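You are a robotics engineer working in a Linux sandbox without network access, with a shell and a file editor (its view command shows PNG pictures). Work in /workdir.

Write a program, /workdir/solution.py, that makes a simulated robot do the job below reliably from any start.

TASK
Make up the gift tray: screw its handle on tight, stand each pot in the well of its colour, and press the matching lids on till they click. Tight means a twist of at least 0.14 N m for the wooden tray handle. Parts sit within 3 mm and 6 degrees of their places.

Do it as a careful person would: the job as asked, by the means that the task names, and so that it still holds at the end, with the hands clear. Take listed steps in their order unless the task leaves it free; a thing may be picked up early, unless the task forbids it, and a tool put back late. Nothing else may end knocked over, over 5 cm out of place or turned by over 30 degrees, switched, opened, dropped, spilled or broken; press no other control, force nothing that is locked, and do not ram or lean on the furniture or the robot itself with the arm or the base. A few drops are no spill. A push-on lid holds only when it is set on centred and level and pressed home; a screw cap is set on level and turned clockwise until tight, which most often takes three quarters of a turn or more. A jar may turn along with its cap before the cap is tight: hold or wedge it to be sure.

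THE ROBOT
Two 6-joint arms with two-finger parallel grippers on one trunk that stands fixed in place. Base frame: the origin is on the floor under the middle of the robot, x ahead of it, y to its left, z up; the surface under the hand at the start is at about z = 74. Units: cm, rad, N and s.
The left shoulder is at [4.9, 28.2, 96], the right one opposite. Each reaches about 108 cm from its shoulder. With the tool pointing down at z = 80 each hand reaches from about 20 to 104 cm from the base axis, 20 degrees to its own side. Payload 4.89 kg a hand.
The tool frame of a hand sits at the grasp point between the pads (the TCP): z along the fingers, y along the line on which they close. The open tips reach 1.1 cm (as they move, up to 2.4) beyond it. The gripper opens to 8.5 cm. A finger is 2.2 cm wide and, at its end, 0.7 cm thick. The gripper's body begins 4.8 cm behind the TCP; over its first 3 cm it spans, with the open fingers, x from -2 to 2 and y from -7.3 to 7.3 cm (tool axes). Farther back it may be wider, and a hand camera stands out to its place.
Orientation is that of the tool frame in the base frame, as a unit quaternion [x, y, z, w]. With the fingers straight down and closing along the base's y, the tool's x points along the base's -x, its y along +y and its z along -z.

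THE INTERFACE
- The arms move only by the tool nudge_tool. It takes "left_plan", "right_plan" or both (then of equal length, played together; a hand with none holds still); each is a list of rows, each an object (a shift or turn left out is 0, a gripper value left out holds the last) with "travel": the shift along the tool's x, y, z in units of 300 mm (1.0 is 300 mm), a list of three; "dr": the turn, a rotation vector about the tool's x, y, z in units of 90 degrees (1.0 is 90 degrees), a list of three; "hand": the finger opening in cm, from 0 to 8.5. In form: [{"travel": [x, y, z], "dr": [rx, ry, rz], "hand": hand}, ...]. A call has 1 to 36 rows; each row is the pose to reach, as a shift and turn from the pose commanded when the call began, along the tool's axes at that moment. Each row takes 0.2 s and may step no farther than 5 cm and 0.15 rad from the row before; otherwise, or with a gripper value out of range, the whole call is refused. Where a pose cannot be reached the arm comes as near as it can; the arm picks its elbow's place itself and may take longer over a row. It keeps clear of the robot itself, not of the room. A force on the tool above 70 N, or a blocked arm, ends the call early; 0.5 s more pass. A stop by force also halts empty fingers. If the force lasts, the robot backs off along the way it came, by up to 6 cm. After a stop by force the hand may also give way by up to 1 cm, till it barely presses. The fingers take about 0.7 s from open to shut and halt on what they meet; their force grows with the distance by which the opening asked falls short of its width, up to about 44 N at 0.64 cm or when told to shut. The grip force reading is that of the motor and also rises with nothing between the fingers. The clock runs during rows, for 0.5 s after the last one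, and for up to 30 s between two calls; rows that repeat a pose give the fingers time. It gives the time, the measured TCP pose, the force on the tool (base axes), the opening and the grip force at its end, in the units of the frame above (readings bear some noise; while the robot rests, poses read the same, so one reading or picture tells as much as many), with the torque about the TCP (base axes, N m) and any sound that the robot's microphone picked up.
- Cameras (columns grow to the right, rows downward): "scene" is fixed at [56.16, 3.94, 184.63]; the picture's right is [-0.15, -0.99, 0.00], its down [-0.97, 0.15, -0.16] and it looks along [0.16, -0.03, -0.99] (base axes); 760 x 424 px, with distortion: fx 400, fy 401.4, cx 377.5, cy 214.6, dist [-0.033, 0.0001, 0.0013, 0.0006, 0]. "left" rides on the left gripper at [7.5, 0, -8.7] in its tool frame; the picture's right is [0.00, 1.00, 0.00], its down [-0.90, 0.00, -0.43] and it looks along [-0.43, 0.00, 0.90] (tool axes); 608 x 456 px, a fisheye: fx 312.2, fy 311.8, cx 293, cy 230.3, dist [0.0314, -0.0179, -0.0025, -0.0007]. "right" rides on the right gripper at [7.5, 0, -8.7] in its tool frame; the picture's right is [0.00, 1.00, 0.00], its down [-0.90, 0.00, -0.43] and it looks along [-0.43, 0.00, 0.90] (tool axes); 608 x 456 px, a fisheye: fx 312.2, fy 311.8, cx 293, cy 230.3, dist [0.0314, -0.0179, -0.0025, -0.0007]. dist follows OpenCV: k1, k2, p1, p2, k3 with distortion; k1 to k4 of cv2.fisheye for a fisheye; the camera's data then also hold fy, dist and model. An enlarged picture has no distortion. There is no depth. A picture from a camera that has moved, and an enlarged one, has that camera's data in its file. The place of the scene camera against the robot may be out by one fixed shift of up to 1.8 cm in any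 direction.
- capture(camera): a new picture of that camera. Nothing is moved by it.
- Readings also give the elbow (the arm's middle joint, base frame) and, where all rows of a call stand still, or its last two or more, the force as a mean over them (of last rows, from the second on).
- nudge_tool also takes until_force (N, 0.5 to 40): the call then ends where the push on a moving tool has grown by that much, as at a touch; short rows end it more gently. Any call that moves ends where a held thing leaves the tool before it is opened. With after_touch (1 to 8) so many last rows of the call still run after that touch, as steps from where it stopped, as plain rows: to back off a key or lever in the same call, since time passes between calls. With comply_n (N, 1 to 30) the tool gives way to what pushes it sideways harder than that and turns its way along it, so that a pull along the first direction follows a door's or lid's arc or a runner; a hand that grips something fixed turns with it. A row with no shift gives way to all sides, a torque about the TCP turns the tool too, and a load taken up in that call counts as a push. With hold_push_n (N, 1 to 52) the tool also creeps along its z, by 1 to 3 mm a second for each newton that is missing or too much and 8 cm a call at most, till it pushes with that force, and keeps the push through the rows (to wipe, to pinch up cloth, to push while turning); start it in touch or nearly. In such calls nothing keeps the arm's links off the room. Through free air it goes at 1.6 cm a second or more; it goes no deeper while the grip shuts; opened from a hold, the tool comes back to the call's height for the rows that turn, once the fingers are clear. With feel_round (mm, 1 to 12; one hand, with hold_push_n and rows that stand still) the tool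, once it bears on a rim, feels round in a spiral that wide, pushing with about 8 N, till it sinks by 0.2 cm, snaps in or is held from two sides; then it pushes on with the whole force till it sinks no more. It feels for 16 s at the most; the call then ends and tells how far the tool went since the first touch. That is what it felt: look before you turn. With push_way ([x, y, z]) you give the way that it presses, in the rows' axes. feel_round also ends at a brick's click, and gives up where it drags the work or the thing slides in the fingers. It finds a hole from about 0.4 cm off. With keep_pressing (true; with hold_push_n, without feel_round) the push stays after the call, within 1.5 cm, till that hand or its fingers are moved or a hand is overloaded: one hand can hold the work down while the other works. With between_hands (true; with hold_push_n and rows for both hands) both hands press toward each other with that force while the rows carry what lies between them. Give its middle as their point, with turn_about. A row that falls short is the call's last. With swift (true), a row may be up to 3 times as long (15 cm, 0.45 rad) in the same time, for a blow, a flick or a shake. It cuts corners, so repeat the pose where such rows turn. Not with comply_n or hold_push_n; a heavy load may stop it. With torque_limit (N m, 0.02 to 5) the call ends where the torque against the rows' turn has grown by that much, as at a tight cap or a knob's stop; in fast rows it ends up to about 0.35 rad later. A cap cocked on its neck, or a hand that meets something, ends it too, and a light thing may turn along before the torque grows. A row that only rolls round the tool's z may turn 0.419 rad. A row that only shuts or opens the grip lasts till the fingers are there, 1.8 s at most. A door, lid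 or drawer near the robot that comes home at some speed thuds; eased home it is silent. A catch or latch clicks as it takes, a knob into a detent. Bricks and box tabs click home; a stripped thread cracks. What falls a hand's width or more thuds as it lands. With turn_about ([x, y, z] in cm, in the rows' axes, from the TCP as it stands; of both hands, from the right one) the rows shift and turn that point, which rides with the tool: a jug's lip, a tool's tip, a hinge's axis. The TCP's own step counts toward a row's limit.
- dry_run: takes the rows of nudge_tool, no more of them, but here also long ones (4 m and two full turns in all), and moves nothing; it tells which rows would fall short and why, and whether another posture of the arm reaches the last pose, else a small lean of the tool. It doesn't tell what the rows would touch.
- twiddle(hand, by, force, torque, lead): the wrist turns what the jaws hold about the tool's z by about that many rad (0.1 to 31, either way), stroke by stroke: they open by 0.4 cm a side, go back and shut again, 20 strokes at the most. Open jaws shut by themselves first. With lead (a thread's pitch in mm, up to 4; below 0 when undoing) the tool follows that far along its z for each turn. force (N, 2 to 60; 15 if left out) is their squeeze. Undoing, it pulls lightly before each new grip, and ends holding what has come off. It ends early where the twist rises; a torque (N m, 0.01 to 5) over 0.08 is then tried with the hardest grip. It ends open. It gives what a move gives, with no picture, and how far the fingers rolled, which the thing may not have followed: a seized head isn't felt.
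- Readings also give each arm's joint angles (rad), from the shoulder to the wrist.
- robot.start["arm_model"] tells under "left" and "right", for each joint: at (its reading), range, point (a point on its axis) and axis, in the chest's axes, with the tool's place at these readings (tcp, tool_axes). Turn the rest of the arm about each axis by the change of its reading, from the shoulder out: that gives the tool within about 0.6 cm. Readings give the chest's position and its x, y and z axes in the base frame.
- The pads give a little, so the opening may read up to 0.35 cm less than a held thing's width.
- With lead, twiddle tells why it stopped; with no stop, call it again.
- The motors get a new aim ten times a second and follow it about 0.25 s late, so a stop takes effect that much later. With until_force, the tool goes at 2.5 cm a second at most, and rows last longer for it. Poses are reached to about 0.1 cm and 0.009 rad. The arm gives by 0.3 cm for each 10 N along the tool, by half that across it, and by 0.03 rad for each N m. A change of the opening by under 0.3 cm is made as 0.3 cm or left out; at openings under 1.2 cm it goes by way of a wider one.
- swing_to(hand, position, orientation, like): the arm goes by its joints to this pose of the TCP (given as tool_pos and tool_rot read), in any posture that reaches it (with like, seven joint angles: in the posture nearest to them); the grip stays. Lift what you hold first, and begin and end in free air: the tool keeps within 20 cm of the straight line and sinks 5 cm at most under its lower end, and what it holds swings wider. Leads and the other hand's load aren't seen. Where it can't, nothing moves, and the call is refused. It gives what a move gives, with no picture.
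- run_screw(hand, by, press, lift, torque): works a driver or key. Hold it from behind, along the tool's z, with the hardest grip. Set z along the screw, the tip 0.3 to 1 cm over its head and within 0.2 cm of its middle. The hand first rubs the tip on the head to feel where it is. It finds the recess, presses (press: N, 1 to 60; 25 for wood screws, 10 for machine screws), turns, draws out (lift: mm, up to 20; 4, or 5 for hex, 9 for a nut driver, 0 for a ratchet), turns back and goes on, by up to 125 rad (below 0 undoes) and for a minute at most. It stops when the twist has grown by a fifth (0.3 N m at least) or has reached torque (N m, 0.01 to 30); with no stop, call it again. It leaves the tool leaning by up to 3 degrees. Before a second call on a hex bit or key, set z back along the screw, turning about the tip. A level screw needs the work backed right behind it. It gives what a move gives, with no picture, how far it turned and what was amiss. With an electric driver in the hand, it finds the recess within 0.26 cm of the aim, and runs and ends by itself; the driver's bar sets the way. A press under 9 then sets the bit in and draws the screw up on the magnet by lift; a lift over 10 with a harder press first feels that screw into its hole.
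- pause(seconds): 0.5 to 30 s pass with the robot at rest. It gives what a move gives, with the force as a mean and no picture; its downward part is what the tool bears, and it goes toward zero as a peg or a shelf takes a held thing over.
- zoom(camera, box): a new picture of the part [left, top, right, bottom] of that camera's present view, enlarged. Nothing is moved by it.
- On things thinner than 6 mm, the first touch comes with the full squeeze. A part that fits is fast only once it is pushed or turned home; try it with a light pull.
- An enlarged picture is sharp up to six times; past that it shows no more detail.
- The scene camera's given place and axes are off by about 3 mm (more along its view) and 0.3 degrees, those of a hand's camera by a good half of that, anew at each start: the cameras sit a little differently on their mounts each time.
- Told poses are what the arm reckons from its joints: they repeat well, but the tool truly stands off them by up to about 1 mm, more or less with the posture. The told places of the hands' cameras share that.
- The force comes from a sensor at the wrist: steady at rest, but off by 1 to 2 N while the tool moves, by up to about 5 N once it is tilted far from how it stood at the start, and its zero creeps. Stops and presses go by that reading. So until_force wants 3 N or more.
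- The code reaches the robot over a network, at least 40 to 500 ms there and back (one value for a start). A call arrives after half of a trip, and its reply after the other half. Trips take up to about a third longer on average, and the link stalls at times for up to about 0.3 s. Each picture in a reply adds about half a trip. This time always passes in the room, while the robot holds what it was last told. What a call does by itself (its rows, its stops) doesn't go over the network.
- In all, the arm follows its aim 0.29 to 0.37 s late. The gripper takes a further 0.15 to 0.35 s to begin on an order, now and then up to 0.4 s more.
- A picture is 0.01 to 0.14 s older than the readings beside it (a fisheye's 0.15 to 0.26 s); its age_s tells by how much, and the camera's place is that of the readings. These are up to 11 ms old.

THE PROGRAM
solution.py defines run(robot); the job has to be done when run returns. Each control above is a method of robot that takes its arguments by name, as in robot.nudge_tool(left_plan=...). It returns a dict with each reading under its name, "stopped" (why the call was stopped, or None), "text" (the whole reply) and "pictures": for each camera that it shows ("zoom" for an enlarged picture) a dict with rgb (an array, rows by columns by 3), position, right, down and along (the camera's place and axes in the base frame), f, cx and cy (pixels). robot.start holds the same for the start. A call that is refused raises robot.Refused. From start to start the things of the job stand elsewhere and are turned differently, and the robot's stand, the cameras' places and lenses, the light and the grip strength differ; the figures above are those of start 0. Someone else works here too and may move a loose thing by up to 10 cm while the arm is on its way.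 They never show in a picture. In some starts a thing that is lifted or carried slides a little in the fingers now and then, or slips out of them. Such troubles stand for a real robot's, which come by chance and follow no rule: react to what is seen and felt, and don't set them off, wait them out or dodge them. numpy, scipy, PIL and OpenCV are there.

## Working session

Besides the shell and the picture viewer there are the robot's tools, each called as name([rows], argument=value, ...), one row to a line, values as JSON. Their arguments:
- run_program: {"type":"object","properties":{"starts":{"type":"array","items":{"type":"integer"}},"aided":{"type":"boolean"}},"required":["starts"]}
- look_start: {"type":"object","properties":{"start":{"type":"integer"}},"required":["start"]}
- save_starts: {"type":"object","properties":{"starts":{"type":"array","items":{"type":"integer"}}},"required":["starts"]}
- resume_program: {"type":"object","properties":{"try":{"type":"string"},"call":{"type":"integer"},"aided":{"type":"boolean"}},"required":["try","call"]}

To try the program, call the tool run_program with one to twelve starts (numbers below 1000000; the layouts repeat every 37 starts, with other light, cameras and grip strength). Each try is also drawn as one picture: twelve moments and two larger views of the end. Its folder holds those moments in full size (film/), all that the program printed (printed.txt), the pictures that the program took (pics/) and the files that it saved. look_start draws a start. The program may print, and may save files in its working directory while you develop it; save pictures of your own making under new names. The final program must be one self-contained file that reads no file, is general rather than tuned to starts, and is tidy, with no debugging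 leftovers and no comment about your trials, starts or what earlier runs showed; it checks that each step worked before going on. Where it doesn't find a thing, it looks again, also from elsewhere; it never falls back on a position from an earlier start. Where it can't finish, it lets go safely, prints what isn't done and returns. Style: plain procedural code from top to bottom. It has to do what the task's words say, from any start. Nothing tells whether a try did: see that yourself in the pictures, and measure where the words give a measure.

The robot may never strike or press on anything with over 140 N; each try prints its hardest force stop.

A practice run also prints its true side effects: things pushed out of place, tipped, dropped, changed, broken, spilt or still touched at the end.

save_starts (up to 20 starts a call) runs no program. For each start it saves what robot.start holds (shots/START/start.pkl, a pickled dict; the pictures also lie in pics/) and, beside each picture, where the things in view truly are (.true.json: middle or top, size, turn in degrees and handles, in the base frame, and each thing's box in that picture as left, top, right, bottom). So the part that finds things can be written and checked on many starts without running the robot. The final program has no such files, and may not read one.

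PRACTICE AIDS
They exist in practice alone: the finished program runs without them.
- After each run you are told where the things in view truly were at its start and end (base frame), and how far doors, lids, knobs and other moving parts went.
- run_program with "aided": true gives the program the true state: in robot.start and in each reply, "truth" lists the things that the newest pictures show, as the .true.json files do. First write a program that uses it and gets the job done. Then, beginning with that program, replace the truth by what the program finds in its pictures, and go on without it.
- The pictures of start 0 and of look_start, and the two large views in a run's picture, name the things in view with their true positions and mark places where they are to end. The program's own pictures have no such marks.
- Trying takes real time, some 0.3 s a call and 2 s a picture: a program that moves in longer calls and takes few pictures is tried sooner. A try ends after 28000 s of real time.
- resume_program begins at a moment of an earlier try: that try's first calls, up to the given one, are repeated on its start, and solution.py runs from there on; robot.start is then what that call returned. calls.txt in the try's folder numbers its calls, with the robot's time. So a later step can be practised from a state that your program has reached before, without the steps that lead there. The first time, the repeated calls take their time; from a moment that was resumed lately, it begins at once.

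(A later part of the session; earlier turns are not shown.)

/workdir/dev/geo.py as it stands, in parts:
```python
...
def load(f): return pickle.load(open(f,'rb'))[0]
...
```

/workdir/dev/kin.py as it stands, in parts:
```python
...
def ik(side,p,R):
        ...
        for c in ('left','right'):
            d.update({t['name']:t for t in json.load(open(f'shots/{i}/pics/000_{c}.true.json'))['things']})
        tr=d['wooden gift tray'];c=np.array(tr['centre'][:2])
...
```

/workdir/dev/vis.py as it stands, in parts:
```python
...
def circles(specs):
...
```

View /workdir/tmp/a.png

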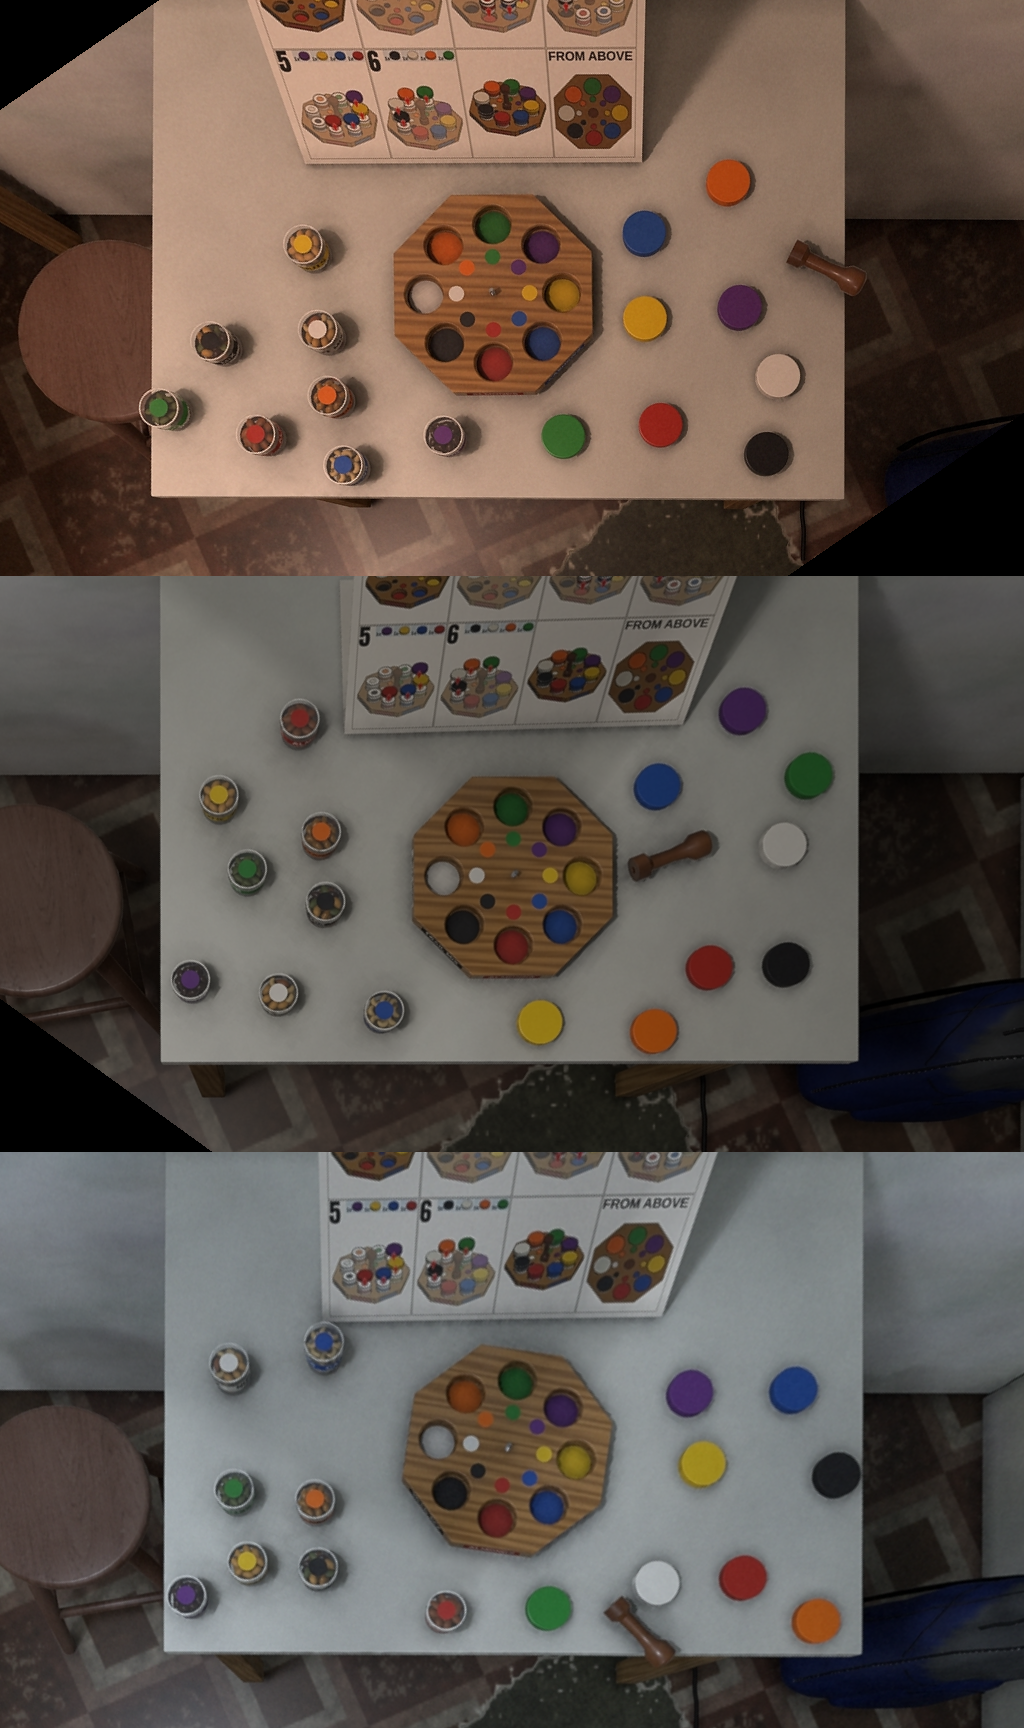

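View /workdir/tmp/b.png

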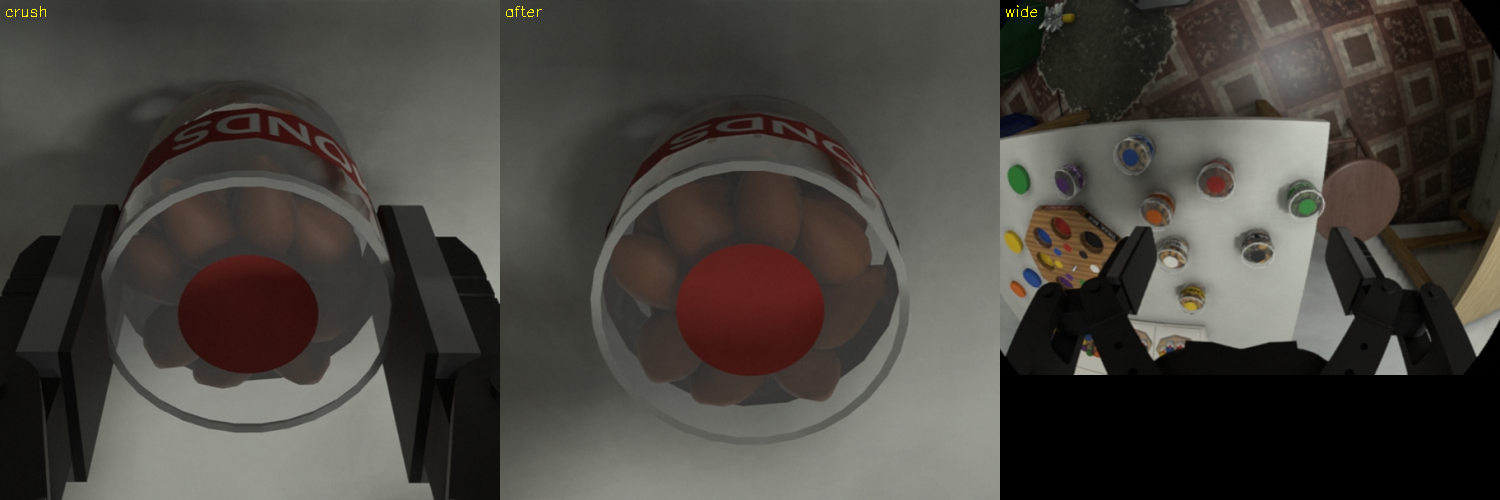

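```bash
cd /workdir; cat > dev/t4.py <<'E'
import sys,pickle,json; sys.path.insert(0,'dev')
from vis import *
import kin
acc=[]
for i in range(20):
    s=pickle.load(open(f'shots/{i}/start.pkl','rb'))
    e=[]
    for sd in ('left','right'):
        q=s[sd+'_joint angles'];a=kin.ik(sd,np.array(s[sd+'_tool_pos']),Rotation.from_quat(s[sd+'_tool_rot']).as_matrix())
        e.append(round(a[0]-(81.7-np.sqrt(42.5**2+39.2**2+2*42.5*39.2*np.cos(q[3]))),2))
    d={t['name']:t for t in json.load(open(f'shots/{i}/pics/000_scene.true.json'))['things']}
    t=d['wooden gift tray'];p=s['pictures']['scene']
    print(i,e,s['chest position'],t['centre'],t['yaw'],p['position'],p['f'],s['left_tool_pos'],s['right_tool_pos'])
E
python3 dev/t4.py; ls runs/004_start0 runs/005_start0 runs/010_start0; tail -5 runs/005_start0/calls.txt | cut -c1-200
```

```text
0 [np.float64(-0.01), np.float64(0.03)] [0.0, -0.01, 96.0] [85.1, 0.3, 75.7] 89.0 [ 56.16   3.94 184.63] 400.0 [55.34, 24.59, 103.15] [58.74, -26.55, 102.27]
1 [np.float64(-0.06), np.float64(0.01)] [0.02, 0.01, 96.01] [82.4, 4.1, 75.7] -89.0 [ 37.53   0.79 179.15] 451.3 [66.45, 26.07, 106.88] [52.61, -19.32, 102.83]
2 [np.float64(0.0), np.float64(0.01)] [0.0, 0.01, 96.02] [83.0, -1.1, 75.7] -89.0 [ 49.32 -15.71 180.52] 490.8 [69.55, 28.62, 100.79] [62.15, -32.47, 100.36]
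3 [np.float64(-0.02), np.float64(0.03)] [0.0, 0.0, 96.0] [79.1, -12.8, 75.7] 84.0 [ 50.39  -9.16 182.94] 553.6 [65.28, 24.0, 109.04] [70.17, -36.02, 103.37]
4 [np.float64(0.03), np.float64(0.03)] [-0.01, -0.01, 96.01] [84.2, 1.6, 75.7] -90.0 [ 46.5   -9.9  177.34] 477.4 [61.76, 22.49, 103.77] [64.21, -31.69, 108.74]
5 [np.float64(-0.02), np.float64(0.04)] [-0.01, -0.02, 96.0] [80.5, -1.5, 75.7] -90.0 [ 54.59  23.7  177.86] 458.4 [57.53, 17.26, 104.89] [63.62, -25.23, 98.75]
6 [np.float64(0.01), np.float64(0.0)] [0.01, 0.01, 96.02] [82.0, -8.1, 75.7] -91.0 [ 56.98 -37.47 179.14] 522.1 [66.12, 19.26, 104.22] [57.1, -32.02, 104.33]
7 [np.float64(0.01), np.float64(0.0)] [0.01, -0.01, 96.0] [73.0, -10.8, 75.7] -93.0 [ 40.89 -17.84 177.71] 553.6 [54.55, 12.93, 107.72] [66.91, -40.93, 99.89]
8 [np.float64(0.03), np.float64(0.02)] [0.01, 0.02, 95.99] [82.9, 4.4, 75.7] -102.0 [ 47.81  14.47 187.04] 458.3 [52.18, 20.44, 108.44] [70.26, -32.94, 98.28]
9 [np.float64(0.0), np.float64(0.02)] [0.01, 0.01, 95.98] [80.5, -1.5, 75.7] -90.0 [ 38.98  30.27 211.25] 553.6 [53.83, 15.72, 108.01] [61.88, -29.37, 104.18]
10 [np.float64(-0.02), np.float64(0.05)] [-0.01, 0.01, 96.0] [84.0, 5.6, 75.7] -175.0 [ 39.1   11.24 179.34] 438.9 [69.75, 31.64, 102.54] [63.4, -25.47, 108.15]
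11 [np.float64(-0.01), np.float64(0.05)] [-0.0, 0.02, 96.01] [84.8, 0.3, 75.7] -97.0 [ 53.68  18.79 181.39] 451.4 [53.63, 16.27, 100.45] [61.41, -25.55, 98.55]
12 [np.float64(0.0), np.float64(0.04)] [0.0, -0.0, 96.0] [85.5, 3.5, 75.7] -90.0 [ 58.61  29.   183.47] 463.1 [59.47, 23.64, 103.58] [61.35, -20.52, 98.93]
13 [np.float64(0.03), np.float64(-0.02)] [0.01, -0.02, 95.99] [81.7, -4.5, 75.7] -88.0 [ 55.52  -6.54 183.86] 474.9 [53.5, 16.89, 108.64] [63.67, -35.92, 98.09]
14 [np.float64(-0.03), np.float64(0.05)] [0.0, 0.01, 96.0] [82.7, 7.8, 75.7] -93.0 [ 52.18  -2.17 185.65] 516.3 [64.07, 28.03, 102.61] [53.73, -16.18, 98.15]
15 [np.float64(-0.02), np.float64(0.02)] [0.0, -0.01, 96.0] [80.5, -1.5, 75.7] -90.0 [ 53.61  16.24 182.51] 548.7 [55.13, 31.68, 105.29] [67.83, -24.72, 104.67]
16 [np.float64(0.01), np.float64(0.02)] [-0.0, 0.01, 96.01] [82.6, -0.4, 75.7] -98.0 [ 42.77  20.   179.23] 371.7 [71.44, 33.74, 99.44] [54.34, -26.96, 106.4]
17 [np.float64(0.0), np.float64(0.05)] [0.01, 0.01, 96.0] [83.3, 2.3, 75.7] -89.0 [ 54.88  17.32 179.1 ] 426.8 [52.7, 19.21, 103.42] [62.99, -26.54, 99.49]
18 [np.float64(0.01), np.float64(0.02)] [-0.02, -0.01, 96.0] [86.5, 7.7, 75.7] -93.0 [ 60.27  21.31 179.16] 408.7 [51.03, 30.41, 106.78] [60.26, -16.46, 99.19]
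19 [np.float64(-0.01), np.float64(0.01)] [0.0, -0.02, 96.0] [83.9, -11.1, 75.7] -94.0 [ 55.92 -11.34 181.62] 489.2 [53.93, 15.23, 106.23] [52.87, -28.93, 107.91]
runs/004_start0:
calls.txt
film
film.png
g0.pkl
g1.pkl
g2.pkl
g3.pkl
l0.pkl
l1.pkl
l2.pkl
l3.pkl
p0.pkl
p1.pkl
p2.pkl
p3.pkl
pics
printed.txt
solution.py

runs/005_start0:
cal.npy
calls.txt
film
film.png
h0.pkl
h1.pkl
h2_1.7.pkl
h2_3.pkl
h3.pkl
h4.pkl
h5.pkl
lid0.pkl
lid1.pkl
lid2.pkl
lid3.pkl
pics
pot0.pkl
pot1.pkl
pot2.pkl
printed.txt
solution.py
tray0.pkl
tray1.pkl
tray2.pkl
tray4.pkl
tray5.pkl

runs/010_start0:
calls.txt
film
film.png
l0.pkl
l1.pkl
l2.pkl
l3.pkl
l4.pkl
pics
printed.txt
solution.py
62 97.1 s nudge_tool
63 97.2 s zoom
64 98.4 s nudge_tool
65 99.6 s nudge_tool
66 99.7 s zoom
```

```bash
mkdir -p /workdir/src && cd /workdir && cat > src/1_model.py <<'E'
"""Makes up the gift tray: screws the handle on, stands the pots in their wells, presses the lids on.

Units are cm, rad and N. A pose is a 4 x 4 matrix. The handle, the pots and the lids are round
about their own z, which starts at their foot; the tray's frame lies in the middle of its top.
"""
import itertools

import cv2
import numpy as np
from scipy.ndimage import maximum_filter
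from scipy.optimize import least_squares, linear_sum_assignment
from scipy.spatial.transform import Rotation

X, Y, Z = np.eye(3)
ORIGIN = np.zeros(3)
SIDES = {'left': 1, 'right': -1}

# The furniture and the tray.
TABLE_TOP, TABLE_DEPTH, TABLE_WIDTH = 74.0, 64.0, 87.0
CARD_WIDTH, CARD_HEIGHT, CARD_LEAN = 42.0, 24.0, 0.7
TRAY_TOP, TRAY_RADIUS = 76.0, 13.2
DOT_RING, DOT_RADIUS, WELL_RING = 4.54, 0.95, 8.55

# The colours, in the order of the card, with rough RGB values.
COLOURS = {'purple': (95, 50, 125), 'yellow': (215, 175, 40), 'blue': (45, 90, 175), 'red': (180, 45, 45),
           'black': (45, 45, 48), 'white': (210, 210, 205), 'orange': (215, 105, 35), 'green': (55, 130, 65)}
HANDLE = ('handle', 'wooden')
PARTS = [HANDLE] + [(kind, colour) for kind in ('pot', 'lid') for colour in COLOURS]

# Each kind of part: its radius along its axis, and the height of its foot over the tray's top when seated.
PROFILE = {'handle': np.array([(0, 1.5), (1.6, 1.5), (2.25, 0.88), (5.1, 0.8), (6.95, 1.0), (7.75, 1.6),
                               (9.45, 1.6), (9.8, 1.4), (10.1, 0.7)]),
           'pot': np.array([(0, 2.3), (4.25, 2.37)]),
           'lid': np.array([(0, 2.73), (1.1, 2.73), (1.22, 2.62)])}
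SEAT_HEIGHT = {'handle': 0.0, 'pot': -1.27, 'lid': 2.05}

state = {}    # the robot, its last reading, its cameras, what it holds
things = {}   # the pose of the table, the card, the tray and each part that has been found
seated = set()


# ---------------------------------------------------------------- geometry

def shift(vector):
    vector = np.asarray(vector, float)
    pose = np.tile(np.eye(4), vector.shape[:-1] + (1, 1))
    pose[..., :3, 3] = vector
    return pose


def turn(axis, angle=1.0):
    vector = np.multiply.outer(angle, axis)
    pose = shift(0 * vector)
    pose[..., :3, :3] = Rotation.from_rotvec(vector).as_matrix()
    return pose


def placed(pose, points):
    return points @ pose[..., :3, :3].swapaxes(-1, -2) + pose[..., None, :3, 3]


def place(pose):
    return pose[..., :3, 3]


def apart(a, b):
    return np.linalg.norm((place(a) - place(b))[..., :2], axis=-1)


def circle(radius, centre=ORIGIN, count=48):
    angles = np.arange(count) * 2 * np.pi / count
    return centre + radius * np.stack([np.cos(angles), np.sin(angles), 0 * angles], -1)


def rings(circles, count):
    """A wire shape: short strokes along level circles, each given by its radius and centre."""
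    points = np.array([circle(radius, centre, count) for radius, centre in circles])
    along = np.roll(points, -1, 1) - np.roll(points, 1, 1)
    return np.stack([points, points + along / 100], 2).reshape(-1, 2, 3)


def lines(corners, count):
    """A wire shape: short strokes along the lines from corner to corner."""
    corners = np.array(corners, float)
    shares = ((np.arange(count) + 0.5) / count)[:, None] + [0, 0.001]
    return np.vstack([a + shares[..., None] * (b - a) for a, b in zip(corners, corners[1:])])


def solid(profile):
    """A solid shape: a stack of circles."""
    heights = np.union1d(profile[:, 0], np.arange(0, profile[-1, 0], 0.15))
    return np.array([circle(np.interp(h, *profile.T), h * Z, 90) for h in heights])


BODY = {kind: solid(profile) for kind, profile in PROFILE.items()}
DOT_PLACES = circle(DOT_RING, count=8)
DOT = rings([(DOT_RADIUS, ORIGIN)], 40)
DOTS = rings([(DOT_RADIUS, centre) for centre in DOT_PLACES], 20)
TRAY = np.vstack([DOTS[::2], lines(circle(TRAY_RADIUS, count=16)[[*range(1, 16, 2), 1]], 10)])
TABLE = lines([(x, y * TABLE_WIDTH / 2, 0) for x, y in ((40, 1), (0, 1), (0, -1), (40, -1))], 30)
CARD = lines([(z * CARD_LEAN, y * CARD_WIDTH / 2, z) for z, y in ((8, 1), (0, 1), (0, -1), (8, -1))], 30)
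LOOKS = {'handle': BODY['handle'], 'lid': BODY['lid'],
         'pot': rings([(radius, 4.25 * Z) for radius in (1.105, 2.22, 2.37)], 40)}

E
cat > src/2_see.py <<'E'

# ---------------------------------------------------------------- pictures

def posed(picture):
    """The picture with its camera's place and axes as one pose."""
    pose = shift(picture['position'])
    pose[:3, :3] = np.transpose([picture['right'], picture['down'], picture['along']])
    return dict(picture, pose=pose)


def project(picture, points):
    x, y, z = np.moveaxis((points - place(picture['pose'])) @ picture['pose'][:3, :3], -1, 0)
    if picture.get('model') == 'fisheye':
        r = np.hypot(x, y) + 1e-9
        angle = np.arctan2(r, z)
        scale = angle * np.polyval([*picture['dist'][::-1], 1], angle ** 2) / r
        u, v = x * scale, y * scale
    else:
        u, v = x / np.maximum(z, 1e-3), y / np.maximum(z, 1e-3)
        if 'dist' in picture:
            k1, k2, p1, p2, k3 = picture['dist']
            r2 = u * u + v * v
            scale = np.polyval([k3, k2, k1, 1], r2)
            u, v = (u * scale + 2 * p1 * u * v + p2 * (r2 + 2 * u * u),
                    v * scale + 2 * p2 * u * v + p1 * (r2 + 2 * v * v))
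    return np.stack([picture['f'] * u + picture['cx'], picture.get('fy', picture['f']) * v + picture['cy']], -1)


def back_project(view, pixels, height):
    """The points at a given height that a pinhole picture shows at these pixels."""
    flat = (pixels - np.array([view['cx'], view['cy']])) / view['f']
    rays = flat @ view['pose'][:3, :2].T + view['pose'][:3, 2]
    return place(view['pose']) + rays * (height - view['pose'][2, 3]) / rays[..., 2:]


def sample(image, pixels):
    pixels = np.asarray(pixels, np.float32)
    return cv2.remap(image, pixels[..., 0], pixels[..., 1], cv2.INTER_LINEAR)


def pixels_per_cm(picture, pose):
    return picture['f'] / np.linalg.norm(place(pose) - place(picture['pose']))


def shadow(picture, body, pose):
    """The mask of the pixels that a solid covers."""
    mask = np.zeros(picture['rgb'].shape[:2], np.uint8)
    pixels = np.round(np.clip(project(picture, placed(pose, body)), -5000, 5000) * 8).astype(np.int32)
    for low, high in zip(pixels, pixels[1:]):
        cv2.fillConvexPoly(mask, cv2.convexHull(np.vstack([low, high])), 1, shift=3)
    return mask


def contour(picture, shape, pose):
    """The points of a shape that show as edges, and the direction across each edge in the picture."""
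    pixels = project(picture, placed(pose, shape))
    if shape.shape[1] == 2:
        points, normals = shape[:, 0], (pixels[:, 1] - pixels[:, 0])[:, ::-1] * [1, -1]
    else:
        soft = cv2.GaussianBlur(shadow(picture, shape, pose).astype(np.float32), (0, 0), 2)
        normals = np.stack([sample(cv2.Sobel(soft, -1, *d), pixels) for d in ((1, 0), (0, 1))], -1)
        depth = sample(soft, pixels)
        rim = np.argwhere((depth < 0.72) & (np.linalg.norm(normals, axis=-1) > 0.5))
        rim = rim[np.argsort(depth[tuple(rim.T)])]
        cells = pixels[tuple(rim.T)] // max(3, 0.2 * pixels_per_cm(picture, pose))
        keep = tuple(rim[np.unique(cells, axis=0, return_index=True)[1]].T)
        points, normals = shape[keep], normals[keep]
    return points, (normals / np.linalg.norm(normals, axis=1, keepdims=True)).astype(np.float32)


def slopes(picture, blur):
    smooth = cv2.GaussianBlur(np.log(picture['rgb'].astype(np.float32) + 25), (0, 0), blur)
    return [cv2.Sobel(smooth, -1, *d, scale=blur * 2.5 / 8) for d in ((1, 0), (0, 1))]


def edge_score(gx, gy, nx, ny):
    """Near 1 where the colour changes along the normal, near 0 where it is even, else below 0."""
    across = np.linalg.norm(gx * nx + gy * ny, axis=-1)
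    along = np.linalg.norm(gy * nx - gx * ny, axis=-1)
    return (across - along) / (across + along + 0.15)


def match(picture, shape, pose, shifts, turns=(), steps=(0.15, 0.05, 0.015), hidden=None):
    """Fits a shape to the picture's edges, from coarse to fine, and gives its pose and a score.

    shifts and turns list the directions and axes in which it is free, each with its range.
    """
    spans = [span for _, span in [*shifts, *turns]]
    middle = shape.mean((0, 1))
    lever = np.sqrt(np.mean(np.sum((shape - middle) ** 2, -1)))
    for step in steps:
        points, normals = contour(picture, shape, pose)
        if hidden is not None and len(points):
            free = sample(1 - hidden, project(picture, placed(pose, points))[None])[0] > 0
            points, normals = points[free], normals[free]
        if len(points) < 12:
            return pose, 0.0
        sizes = [step] * len(shifts) + [step / lever] * len(turns)
        grid = np.array(list(itertools.product(*[np.arange(-np.ceil(span / size), np.ceil(span / size) + 1) * size
                                                 for span, size in zip(spans, sizes)])))
        pivot = placed(pose, middle)[0]
        poses = shift(-pivot) @ pose
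        for (axis, _), angles in zip(turns, grid.T[len(shifts):]):
            poses = turn(axis, angles) @ poses
        poses = shift(pivot + grid[:, :len(shifts)] @ np.array([way for way, _ in shifts])) @ poses
        gx, gy = slopes(picture, max(1.2, 0.6 * step * pixels_per_cm(picture, pose)))
        scores = []
        for part in np.array_split(poses, len(poses) // 3000 + 1):
            pixels = project(picture, placed(part, points))
            scores.extend(edge_score(sample(gx, pixels), sample(gy, pixels), normals[:, :1], normals[:, 1:]).mean(1))
        pose, spans = poses[np.argmax(scores)], [1.3 * size for size in sizes]
    return pose, float(np.max(scores))


def level(span):
    return [(X, span), (Y, span)]


# ---------------------------------------------------------------- finding things on the whole table

def top_view(pictures):
    """Joins pictures taken from one place into one that looks straight down on the work area."""
    scale, far, left, rows, columns = 8, 122, 66, 600, 1080
    position = place(pictures[0]['pose'])
    view = posed({'position': position, 'right': -Y, 'down': -X, 'along': -Z, 'f': scale * (position[2] - TRAY_TOP),
                  'cx': scale * (left - position[1]), 'cy': scale * (far - position[0])})
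    ground = back_project(view, np.stack(np.meshgrid(range(columns), range(rows)), -1), TRAY_TOP)
    total, weights = 0, 1e-6
    for picture in pictures:
        pixels = project(picture, ground)
        weight = np.clip(np.minimum(pixels, picture['rgb'].shape[1::-1] - pixels - 1).min(-1, keepdims=True), 0, 20)
        total, weights = total + weight * sample(picture['rgb'].astype(np.float32), pixels), weights + weight
    view['rgb'] = (total / weights).astype(np.float32)
    gx, gy = slopes(view, 1.5)
    view['edges'] = [edge_score(gx, gy, float(np.cos(a)), float(np.sin(a))) for a in np.arange(16) * np.pi / 16]
    return view


def search(view, shape, stances, count):
    """The best places on the table for a shape that stands in any of these ways."""
    rows, columns = view['rgb'].shape[:2]
    centre = back_project(view, np.array([columns, rows]) / 2, TRAY_TOP) * [1, 1, 0]
    maps, middles = [], []
    for stance in stances:
        pose = shift(centre) @ stance
        points, normals = contour(view, shape, pose)
        points = placed(pose, points)
        offsets = np.round(project(view, points) - project(view, points.mean(0))).astype(int)
        bins = np.round(np.arctan2(normals[:, 1], normals[:, 0]) / np.pi * 16).astype(int) % 16
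        maps.append(sum(np.roll(view['edges'][k], -offset[::-1], (0, 1)) for k, offset in zip(bins, offsets))
                    / len(points))
        middles.append(points.mean(0) - centre)
    best = np.max(maps, 0)
    peaks = np.argwhere(best == maximum_filter(best, 25))
    found = []
    for row, column in peaks[np.argsort(-best[tuple(peaks.T)])]:
        k = np.argmax([scores[row, column] for scores in maps])
        point = back_project(view, np.array([column, row]), middles[k][2])
        if 'table' not in things or room_on_table(point) > -2:
            found.append(shift(point - middles[k]) @ stances[k])
        if len(found) == count:
            break
    return found


def room_on_table(points):
    """How far these points lie inside the table's edges and clear of the card."""
    x, y, _ = np.moveaxis(points - place(things['table']), -1, 0)
    card = (points - place(things['card'])) @ things['card'][:3, :3]
    return np.min([x, TABLE_DEPTH - x, TABLE_WIDTH / 2 - abs(y),
                   np.maximum(-card[..., 0], abs(card[..., 1]) - CARD_WIDTH / 2)], 0)


def colour_at(picture, pose, centre, radius):
    points = np.array([circle(share * radius, centre, 12) for share in (0.3, 0.7, 1)])
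    return np.log(np.median(sample(picture['rgb'], project(picture, placed(pose, points))), (0, 1)) + 10)


def colour_gap(a, b):
    """How unlike two colours are; brightness counts for less than hue."""
    brighter = np.mean(a - b, -1)
    return np.linalg.norm(a - b - brighter[..., None], axis=-1) + 0.4 * abs(brighter)


def find_tray(view):
    """Finds the tray, and by its dots the colour of each well and how these colours look."""
    stances = shift(TRAY_TOP * Z) @ turn(Z, np.radians(np.arange(0, 45, 3)))
    pose, score = match(view, TRAY, search(view, TRAY, stances, 1)[0], level(0.4), [(Z, 0.05)])
    if score < 0.2:
        return False
    dots = np.array([colour_at(view, pose, centre, 0.6) for centre in DOT_PLACES])
    if 'wells' not in state:
        named = np.log(np.array(list(COLOURS.values())) + 10)
        wells = linear_sum_assignment(colour_gap((named - named.mean(0))[:, None], dots - dots.mean(0)))[1]
        state['wells'] = dict(zip(COLOURS, wells))
        state['palette'] = dots
    eighths = np.argmin([colour_gap(np.roll(dots, -k, 0), state['palette']).sum() for k in range(8)])
    set_tray(pose @ turn(Z, eighths * np.pi / 4))
    return True


def set_tray(pose):
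    for part in seated:
        things[part] = pose @ np.linalg.inv(things['tray']) @ things[part]
    things['tray'] = pose


def seat(part):
    kind, colour = part
    centre = ORIGIN if kind == 'handle' else circle(WELL_RING, count=8)[state['wells'][colour]]
    return things['tray'] @ shift(centre + SEAT_HEIGHT[kind] * Z)


def find_furniture(view):
    x, y, _ = place(things['tray'])
    table, _ = match(view, TABLE, shift([x - 22, y, TABLE_TOP]), [(X, 14), (Y, 22)], [(Z, 0.03)], (0.5, 0.15))
    card, _ = match(view, CARD, table @ shift(42 * X), level(7), [(Z, 0.15)], (0.3, 0.1))
    things.update(table=table, card=card)


def find_parts(view, kind):
    """Finds the parts of one kind that are neither seated nor known yet, and tells them apart by colour."""
    sought = [part for part in PARTS if part[0] == kind and part not in things]
    if not sought:
        return
    if kind == 'handle':
        stances = turn(Z, np.radians(np.arange(0, 360, 7.5))) @ shift((TABLE_TOP + 1.5) * Z) @ turn(Y, 1.559)
    else:
        stances = [shift(TABLE_TOP * Z)]
    found = [match(view, LOOKS[kind], pose, level(0.6), [(Z, 0.08)] * (kind == 'handle'), (0.15, 0.05))
             for pose in search(view, LOOKS[kind], stances, len(sought) + 6)]
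    state['dbg', kind] = found
    found = [(pose, score) for pose, score in found if score > 0.2 and apart(pose, things['tray']) > 13]
    costs = np.zeros((len(sought), len(found)))
    for (i, (_, colour)), (j, (pose, score)) in itertools.product(enumerate(sought), enumerate(found)):
        costs[i, j] = -2 * score
        if colour in COLOURS:
            seen = colour_at(view, pose, PROFILE[kind][-1, 0] * Z, 0.7)
            costs[i, j] += colour_gap(seen, state['palette'][state['wells'][colour]])
    for i, j in zip(*linear_sum_assignment(costs)):
        things[sought[i]] = found[j][0]
        state['dbg', sought[i]] = (found[j][1], costs[i, j] + 2 * found[j][1])

E
cat > dev/ts.py <<'E'
import sys,pickle,json,time,glob
exec(open('src/1_model.py').read()+open('src/2_see.py').read())
def overlay(view):
    im=(255*(np.clip(view['rgb'][:,:,::-1],0,255)/255.)**.7).astype(np.uint8).copy()
    for n,p in things.items():
        sh={'tray':TRAY,'table':TABLE,'card':CARD}.get(n) if isinstance(n,str) else LOOKS[n[0]]
        for u in project(view,placed(p,contour(view,sh,p)[0])): cv2.circle(im,tuple(np.round(u*8).astype(int)),8,(0,255,255),-1,cv2.LINE_AA,3)
        if not isinstance(n,str): cv2.putText(im,n[1],tuple((project(view,place(p))+[-15,38]).astype(int)),0,.6,(255,0,255),2)
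    return im
ims=[]
for a in sys.argv[1:]:
    i=int(a.rstrip('t'));state.clear();things.clear();t0=time.time()
    pics=pickle.load(open(f'runs/012_start{i}/tiles.pkl','rb')) if a[-1]=='t' else [pickle.load(open(f'shots/{i}/start.pkl','rb'))['pictures']['scene']]
    view=top_view([posed(p) for p in pics]);t1=time.time()
    ok=find_tray(view);t2=time.time();find_furniture(view);t3=time.time()
    for k in ('pot','lid','handle'):find_parts(view,k)
    d={}
    for c in ('scene','left','right'): d.update({t['name']:t for t in json.load(open(f'shots/{i}/pics/000_{c}.true.json'))['things']})
    off=np.array(d['wooden gift tray']['centre'][:2])-place(things['tray'])[:2]
    print(a,ok,'t',np.diff([t0,t1,t2,t3,time.time()]).round(1),'off',off.round(1),'card-table',(place(things['card'])-place(things['table'])).round(1),'wells',[int(w) for w in state['wells'].values()])
    for k,f in (('pot','%s band pot'),('lid','%s pot lid')):
        print('  ',k,' '.join('%.2f'%s for _,s in state['dbg',k]),'| err',' '.join('%.1f'%np.linalg.norm(place(things[k,c])[:2]+off-d[f%c]['centre'][:2]) if (k,c) in things and f%c in d else '-' for c in COLOURS),'| col',' '.join('%.2f'%state['dbg',(k,c)][1] if (k,c) in things else '-' for c in COLOURS))
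    print('   handle',' '.join('%.2f'%s for _,s in state['dbg','handle']),(place(things[HANDLE])[:2]+off).round(1) if HANDLE in things else None,things[HANDLE][:2,2].round(2) if HANDLE in things else None)
    ims.append(overlay(view))
while len(ims)%2: ims.append(ims[0]*0)
im=np.vstack([np.hstack(ims[j:j+2]) for j in range(0,len(ims),2)])
cv2.imwrite('tmp/a.png',cv2.resize(im,None,fx=.7,fy=.7,interpolation=cv2.INTER_AREA))
E
python3 dev/ts.py 2t 9t 16t 0
```

```text
2t True t [0.9 0.7 1.5 4.9] off [-0.1 -1.4] card-table [42.3  2.7  0. ] wells [7, 6, 5, 4, 3, 2, 1, 0]
   pot 0.57 0.57 0.53 0.55 0.52 0.52 0.51 0.51 0.51 0.51 0.51 0.49 0.47 0.47 | err 0.1 0.1 0.1 0.1 0.1 0.0 0.1 - | col 0.06 0.06 0.08 0.07 0.05 0.02 0.06 -
   lid 0.79 0.71 0.71 0.66 0.69 0.70 0.68 0.67 0.39 0.43 0.41 0.35 0.37 0.38 | err 0.2 0.1 0.1 0.2 - 0.2 0.2 0.3 | col 0.13 0.20 0.15 0.24 0.18 0.05 0.24 0.06
   handle 0.55 0.35 0.34 0.33 0.31 0.32 0.27 [ 88.4 -38.1] [-0.44 -0.9 ]
9t True t [1.3 0.9 0.9 2.5] off [-1.8  0.4] card-table [41.9 -0.4  0. ] wells [7, 6, 5, 4, 3, 2, 1, 0]
   pot 0.58 0.58 0.52 0.52 0.50 0.51 0.51 0.49 0.51 0.49 0.51 0.48 0.46 0.52 | err 0.6 0.5 0.5 0.4 - 0.4 0.3 0.4 | col 0.14 0.12 0.10 0.08 - 0.05 0.15 0.12
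   lid 0.82 0.77 0.75 0.73 0.74 0.72 0.70 0.56 0.53 0.52 0.49 0.51 0.48 0.43 | err 0.4 0.2 0.2 0.3 - 0.4 0.3 0.4 | col 0.04 0.14 0.13 0.20 0.13 0.03 0.27 0.09
   handle 0.70 0.38 0.32 0.31 0.33 0.34 0.30 [ 81.4 -16.6] [ 0.35 -0.94]
16t True t [0.7 0.6 0.9 2.5] off [0.  0.8] card-table [42.4  1.6  0. ] wells [6, 5, 4, 3, 2, 1, 0, 7]
   pot 0.59 0.55 0.51 0.52 0.50 0.50 0.49 0.51 0.50 0.49 0.51 0.50 0.47 0.48 | err 0.6 0.4 0.3 0.3 0.5 0.4 0.3 - | col 0.14 0.13 0.04 0.13 0.14 0.04 0.17 -
   lid 0.77 0.81 0.72 0.76 0.71 0.70 0.73 0.60 0.49 0.43 0.44 0.46 0.42 0.39 | err 0.3 0.4 0.6 0.6 - 0.3 0.7 0.3 | col 0.06 0.15 0.09 0.13 0.05 0.07 0.20 0.17
   handle 0.52 0.33 0.29 0.36 0.31 0.34 0.31 [ 63.4 -13.4] [-0.71 -0.71]
0 True t [0.5 0.6 0.9 2.2] off [-1.  -0.6] card-table [42.8  1.5  0. ] wells [3, 2, 1, 0, 7, 6, 5, 4]
   pot 0.50 0.51 0.52 0.49 0.49 0.48 0.48 0.45 0.47 0.43 0.44 0.42 0.41 0.41 | err 0.4 0.2 - 0.2 0.2 0.3 0.5 0.4 | col 0.10 0.03 - 0.09 0.11 0.04 0.10 0.10
   lid 0.78 0.73 0.71 0.72 0.66 0.67 0.59 0.56 0.43 0.40 0.43 0.39 0.37 0.36 | err 0.6 0.1 0.2 0.4 - 0.4 0.3 0.2 | col 0.18 0.39 0.30 0.28 0.22 0.06 0.32 0.30
   handle 0.50 0.35 0.33 0.31 0.31 0.30 0.33 [ 58.8 -26.4] [0.93 0.37]
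```

View /workdir/tmp/a.png

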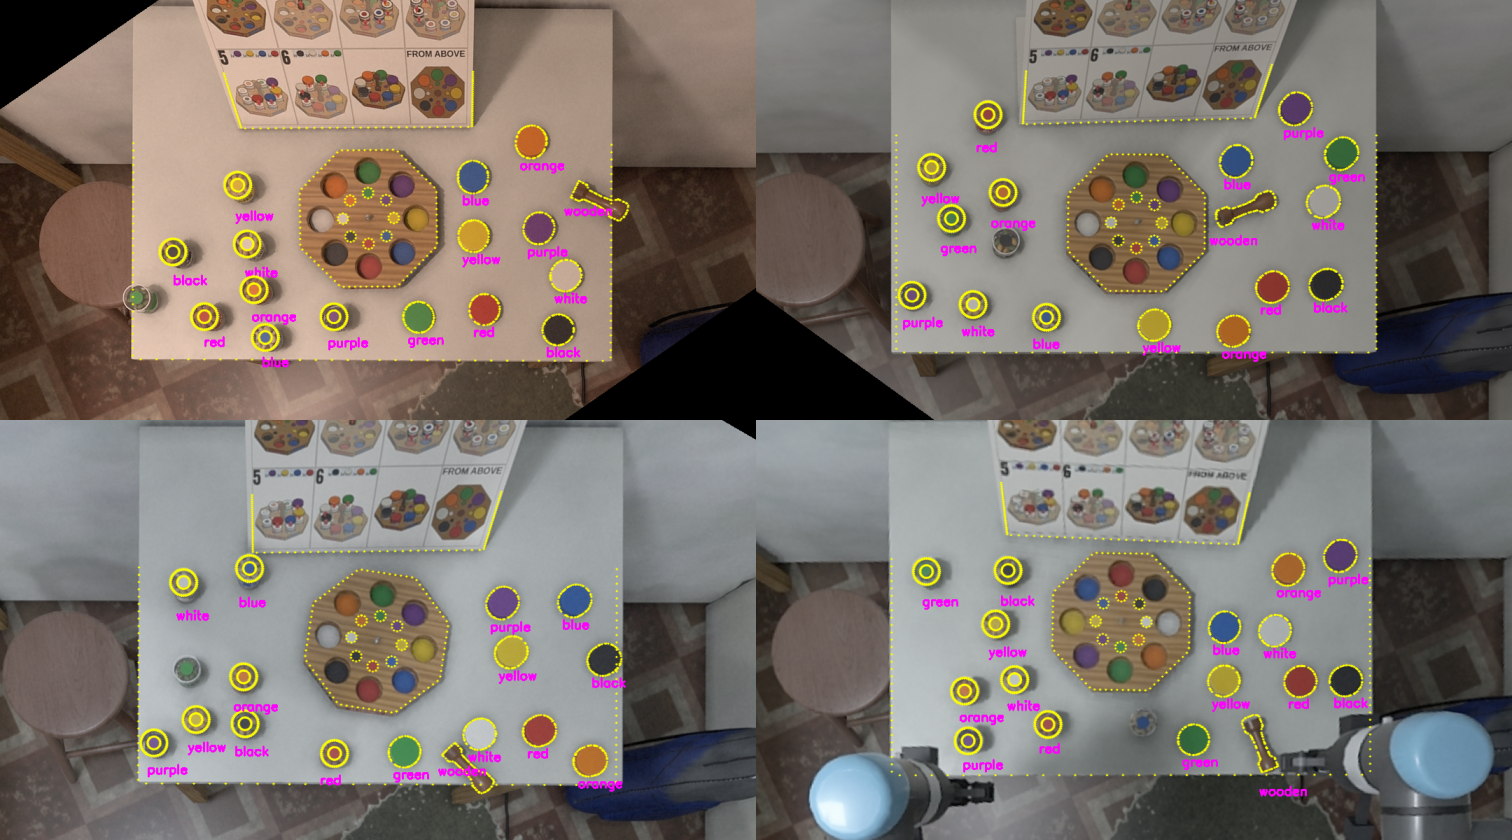

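```bash
cd /workdir; cat > dev/ts2.py <<'E'
import sys,pickle,json,time,glob
exec(open('src/1_model.py').read()+open('src/2_see.py').read())
for a in sys.argv[1:]:
    i=int(a.rstrip('t'));state.clear();things.clear();t0=time.time()
    pics=pickle.load(open(f'runs/012_start{i}/tiles.pkl','rb')) if a[-1]=='t' else [pickle.load(open(f'shots/{i}/start.pkl','rb'))['pictures']['scene']]
    view=top_view([posed(p) for p in pics]);t1=time.time()
    ok=find_tray(view);t2=time.time();find_furniture(view);t3=time.time()
    d={}
    for c in ('scene','left','right'): d.update({t['name']:t for t in json.load(open(f'shots/{i}/pics/000_{c}.true.json'))['things']})
    off=np.array(d['wooden gift tray']['centre'][:2])-place(things['tray'])[:2]
    P=np.array([t['centre'][:2] for n,t in d.items() if 'band' in n])
    for radii in ((1.105,),(1.105,1.105,2.1,2.5),(1.105,1.105,2.22,2.37),(1.105,2.1),(1.105,1.105,1.105,2.1,2.5)):
        sh=rings([(r,4.25*Z) for r in radii],40)
        f=[match(view,sh,p,level(.3),(),(.15,.05)) for p in search(view,sh,[shift(74*Z)],24)]
        good=[np.linalg.norm(P-place(p)[:2]-off,axis=1).min()<1 for p,s in f]
        print(a,radii,sum(good),'min true %.2f'%min(s for (p,s),g in zip(f,good) if g),'max false off tray %.2f'%max([0]+[s for (p,s),g in zip(f,good) if not g and apart(p,things['tray'])>13]),'on %.2f'%max([0]+[s for (p,s),g in zip(f,good) if not g and apart(p,things['tray'])<13]))
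E
python3 dev/ts2.py 2t 9t 16t 0
```

```text
2t (1.105,) 8 min true 0.39 max false off tray 0.56 on 0.63
2t (1.105, 1.105, 2.1, 2.5) 8 min true 0.42 max false off tray 0.28 on 0.40
2t (1.105, 1.105, 2.22, 2.37) 8 min true 0.44 max false off tray 0.30 on 0.46
2t (1.105, 2.1) 8 min true 0.51 max false off tray 0.27 on 0.44
2t (1.105, 1.105, 1.105, 2.1, 2.5) 8 min true 0.42 max false off tray 0.33 on 0.39
9t (1.105,) 8 min true 0.39 max false off tray 0.41 on 0.68
9t (1.105, 1.105, 2.1, 2.5) 8 min true 0.46 max false off tray 0.26 on 0.40
9t (1.105, 1.105, 2.22, 2.37) 8 min true 0.45 max false off tray 0.29 on 0.44
9t (1.105, 2.1) 8 min true 0.51 max false off tray 0.33 on 0.46
9t (1.105, 1.105, 1.105, 2.1, 2.5) 8 min true 0.45 max false off tray 0.28 on 0.45
16t (1.105,) 8 min true 0.42 max false off tray 0.48 on 0.67
16t (1.105, 1.105, 2.1, 2.5) 8 min true 0.45 max false off tray 0.27 on 0.39
16t (1.105, 1.105, 2.22, 2.37) 8 min true 0.46 max false off tray 0.29 on 0.43
16t (1.105, 2.1) 8 min true 0.47 max false off tray 0.28 on 0.43
16t (1.105, 1.105, 1.105, 2.1, 2.5) 8 min true 0.46 max false off tray 0.31 on 0.43
0 (1.105,) 8 min true 0.31 max false off tray 0.47 on 0.68
0 (1.105, 1.105, 2.1, 2.5) 8 min true 0.34 max false off tray 0.28 on 0.39
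0 (1.105, 1.105, 2.22, 2.37) 8 min true 0.32 max false off tray 0.29 on 0.43
0 (1.105, 2.1) 8 min true 0.35 max false off tray 0.29 on 0.42
0 (1.105, 1.105, 1.105, 2.1, 2.5) 8 min true 0.36 max false off tray 0.32 on 0.44
```

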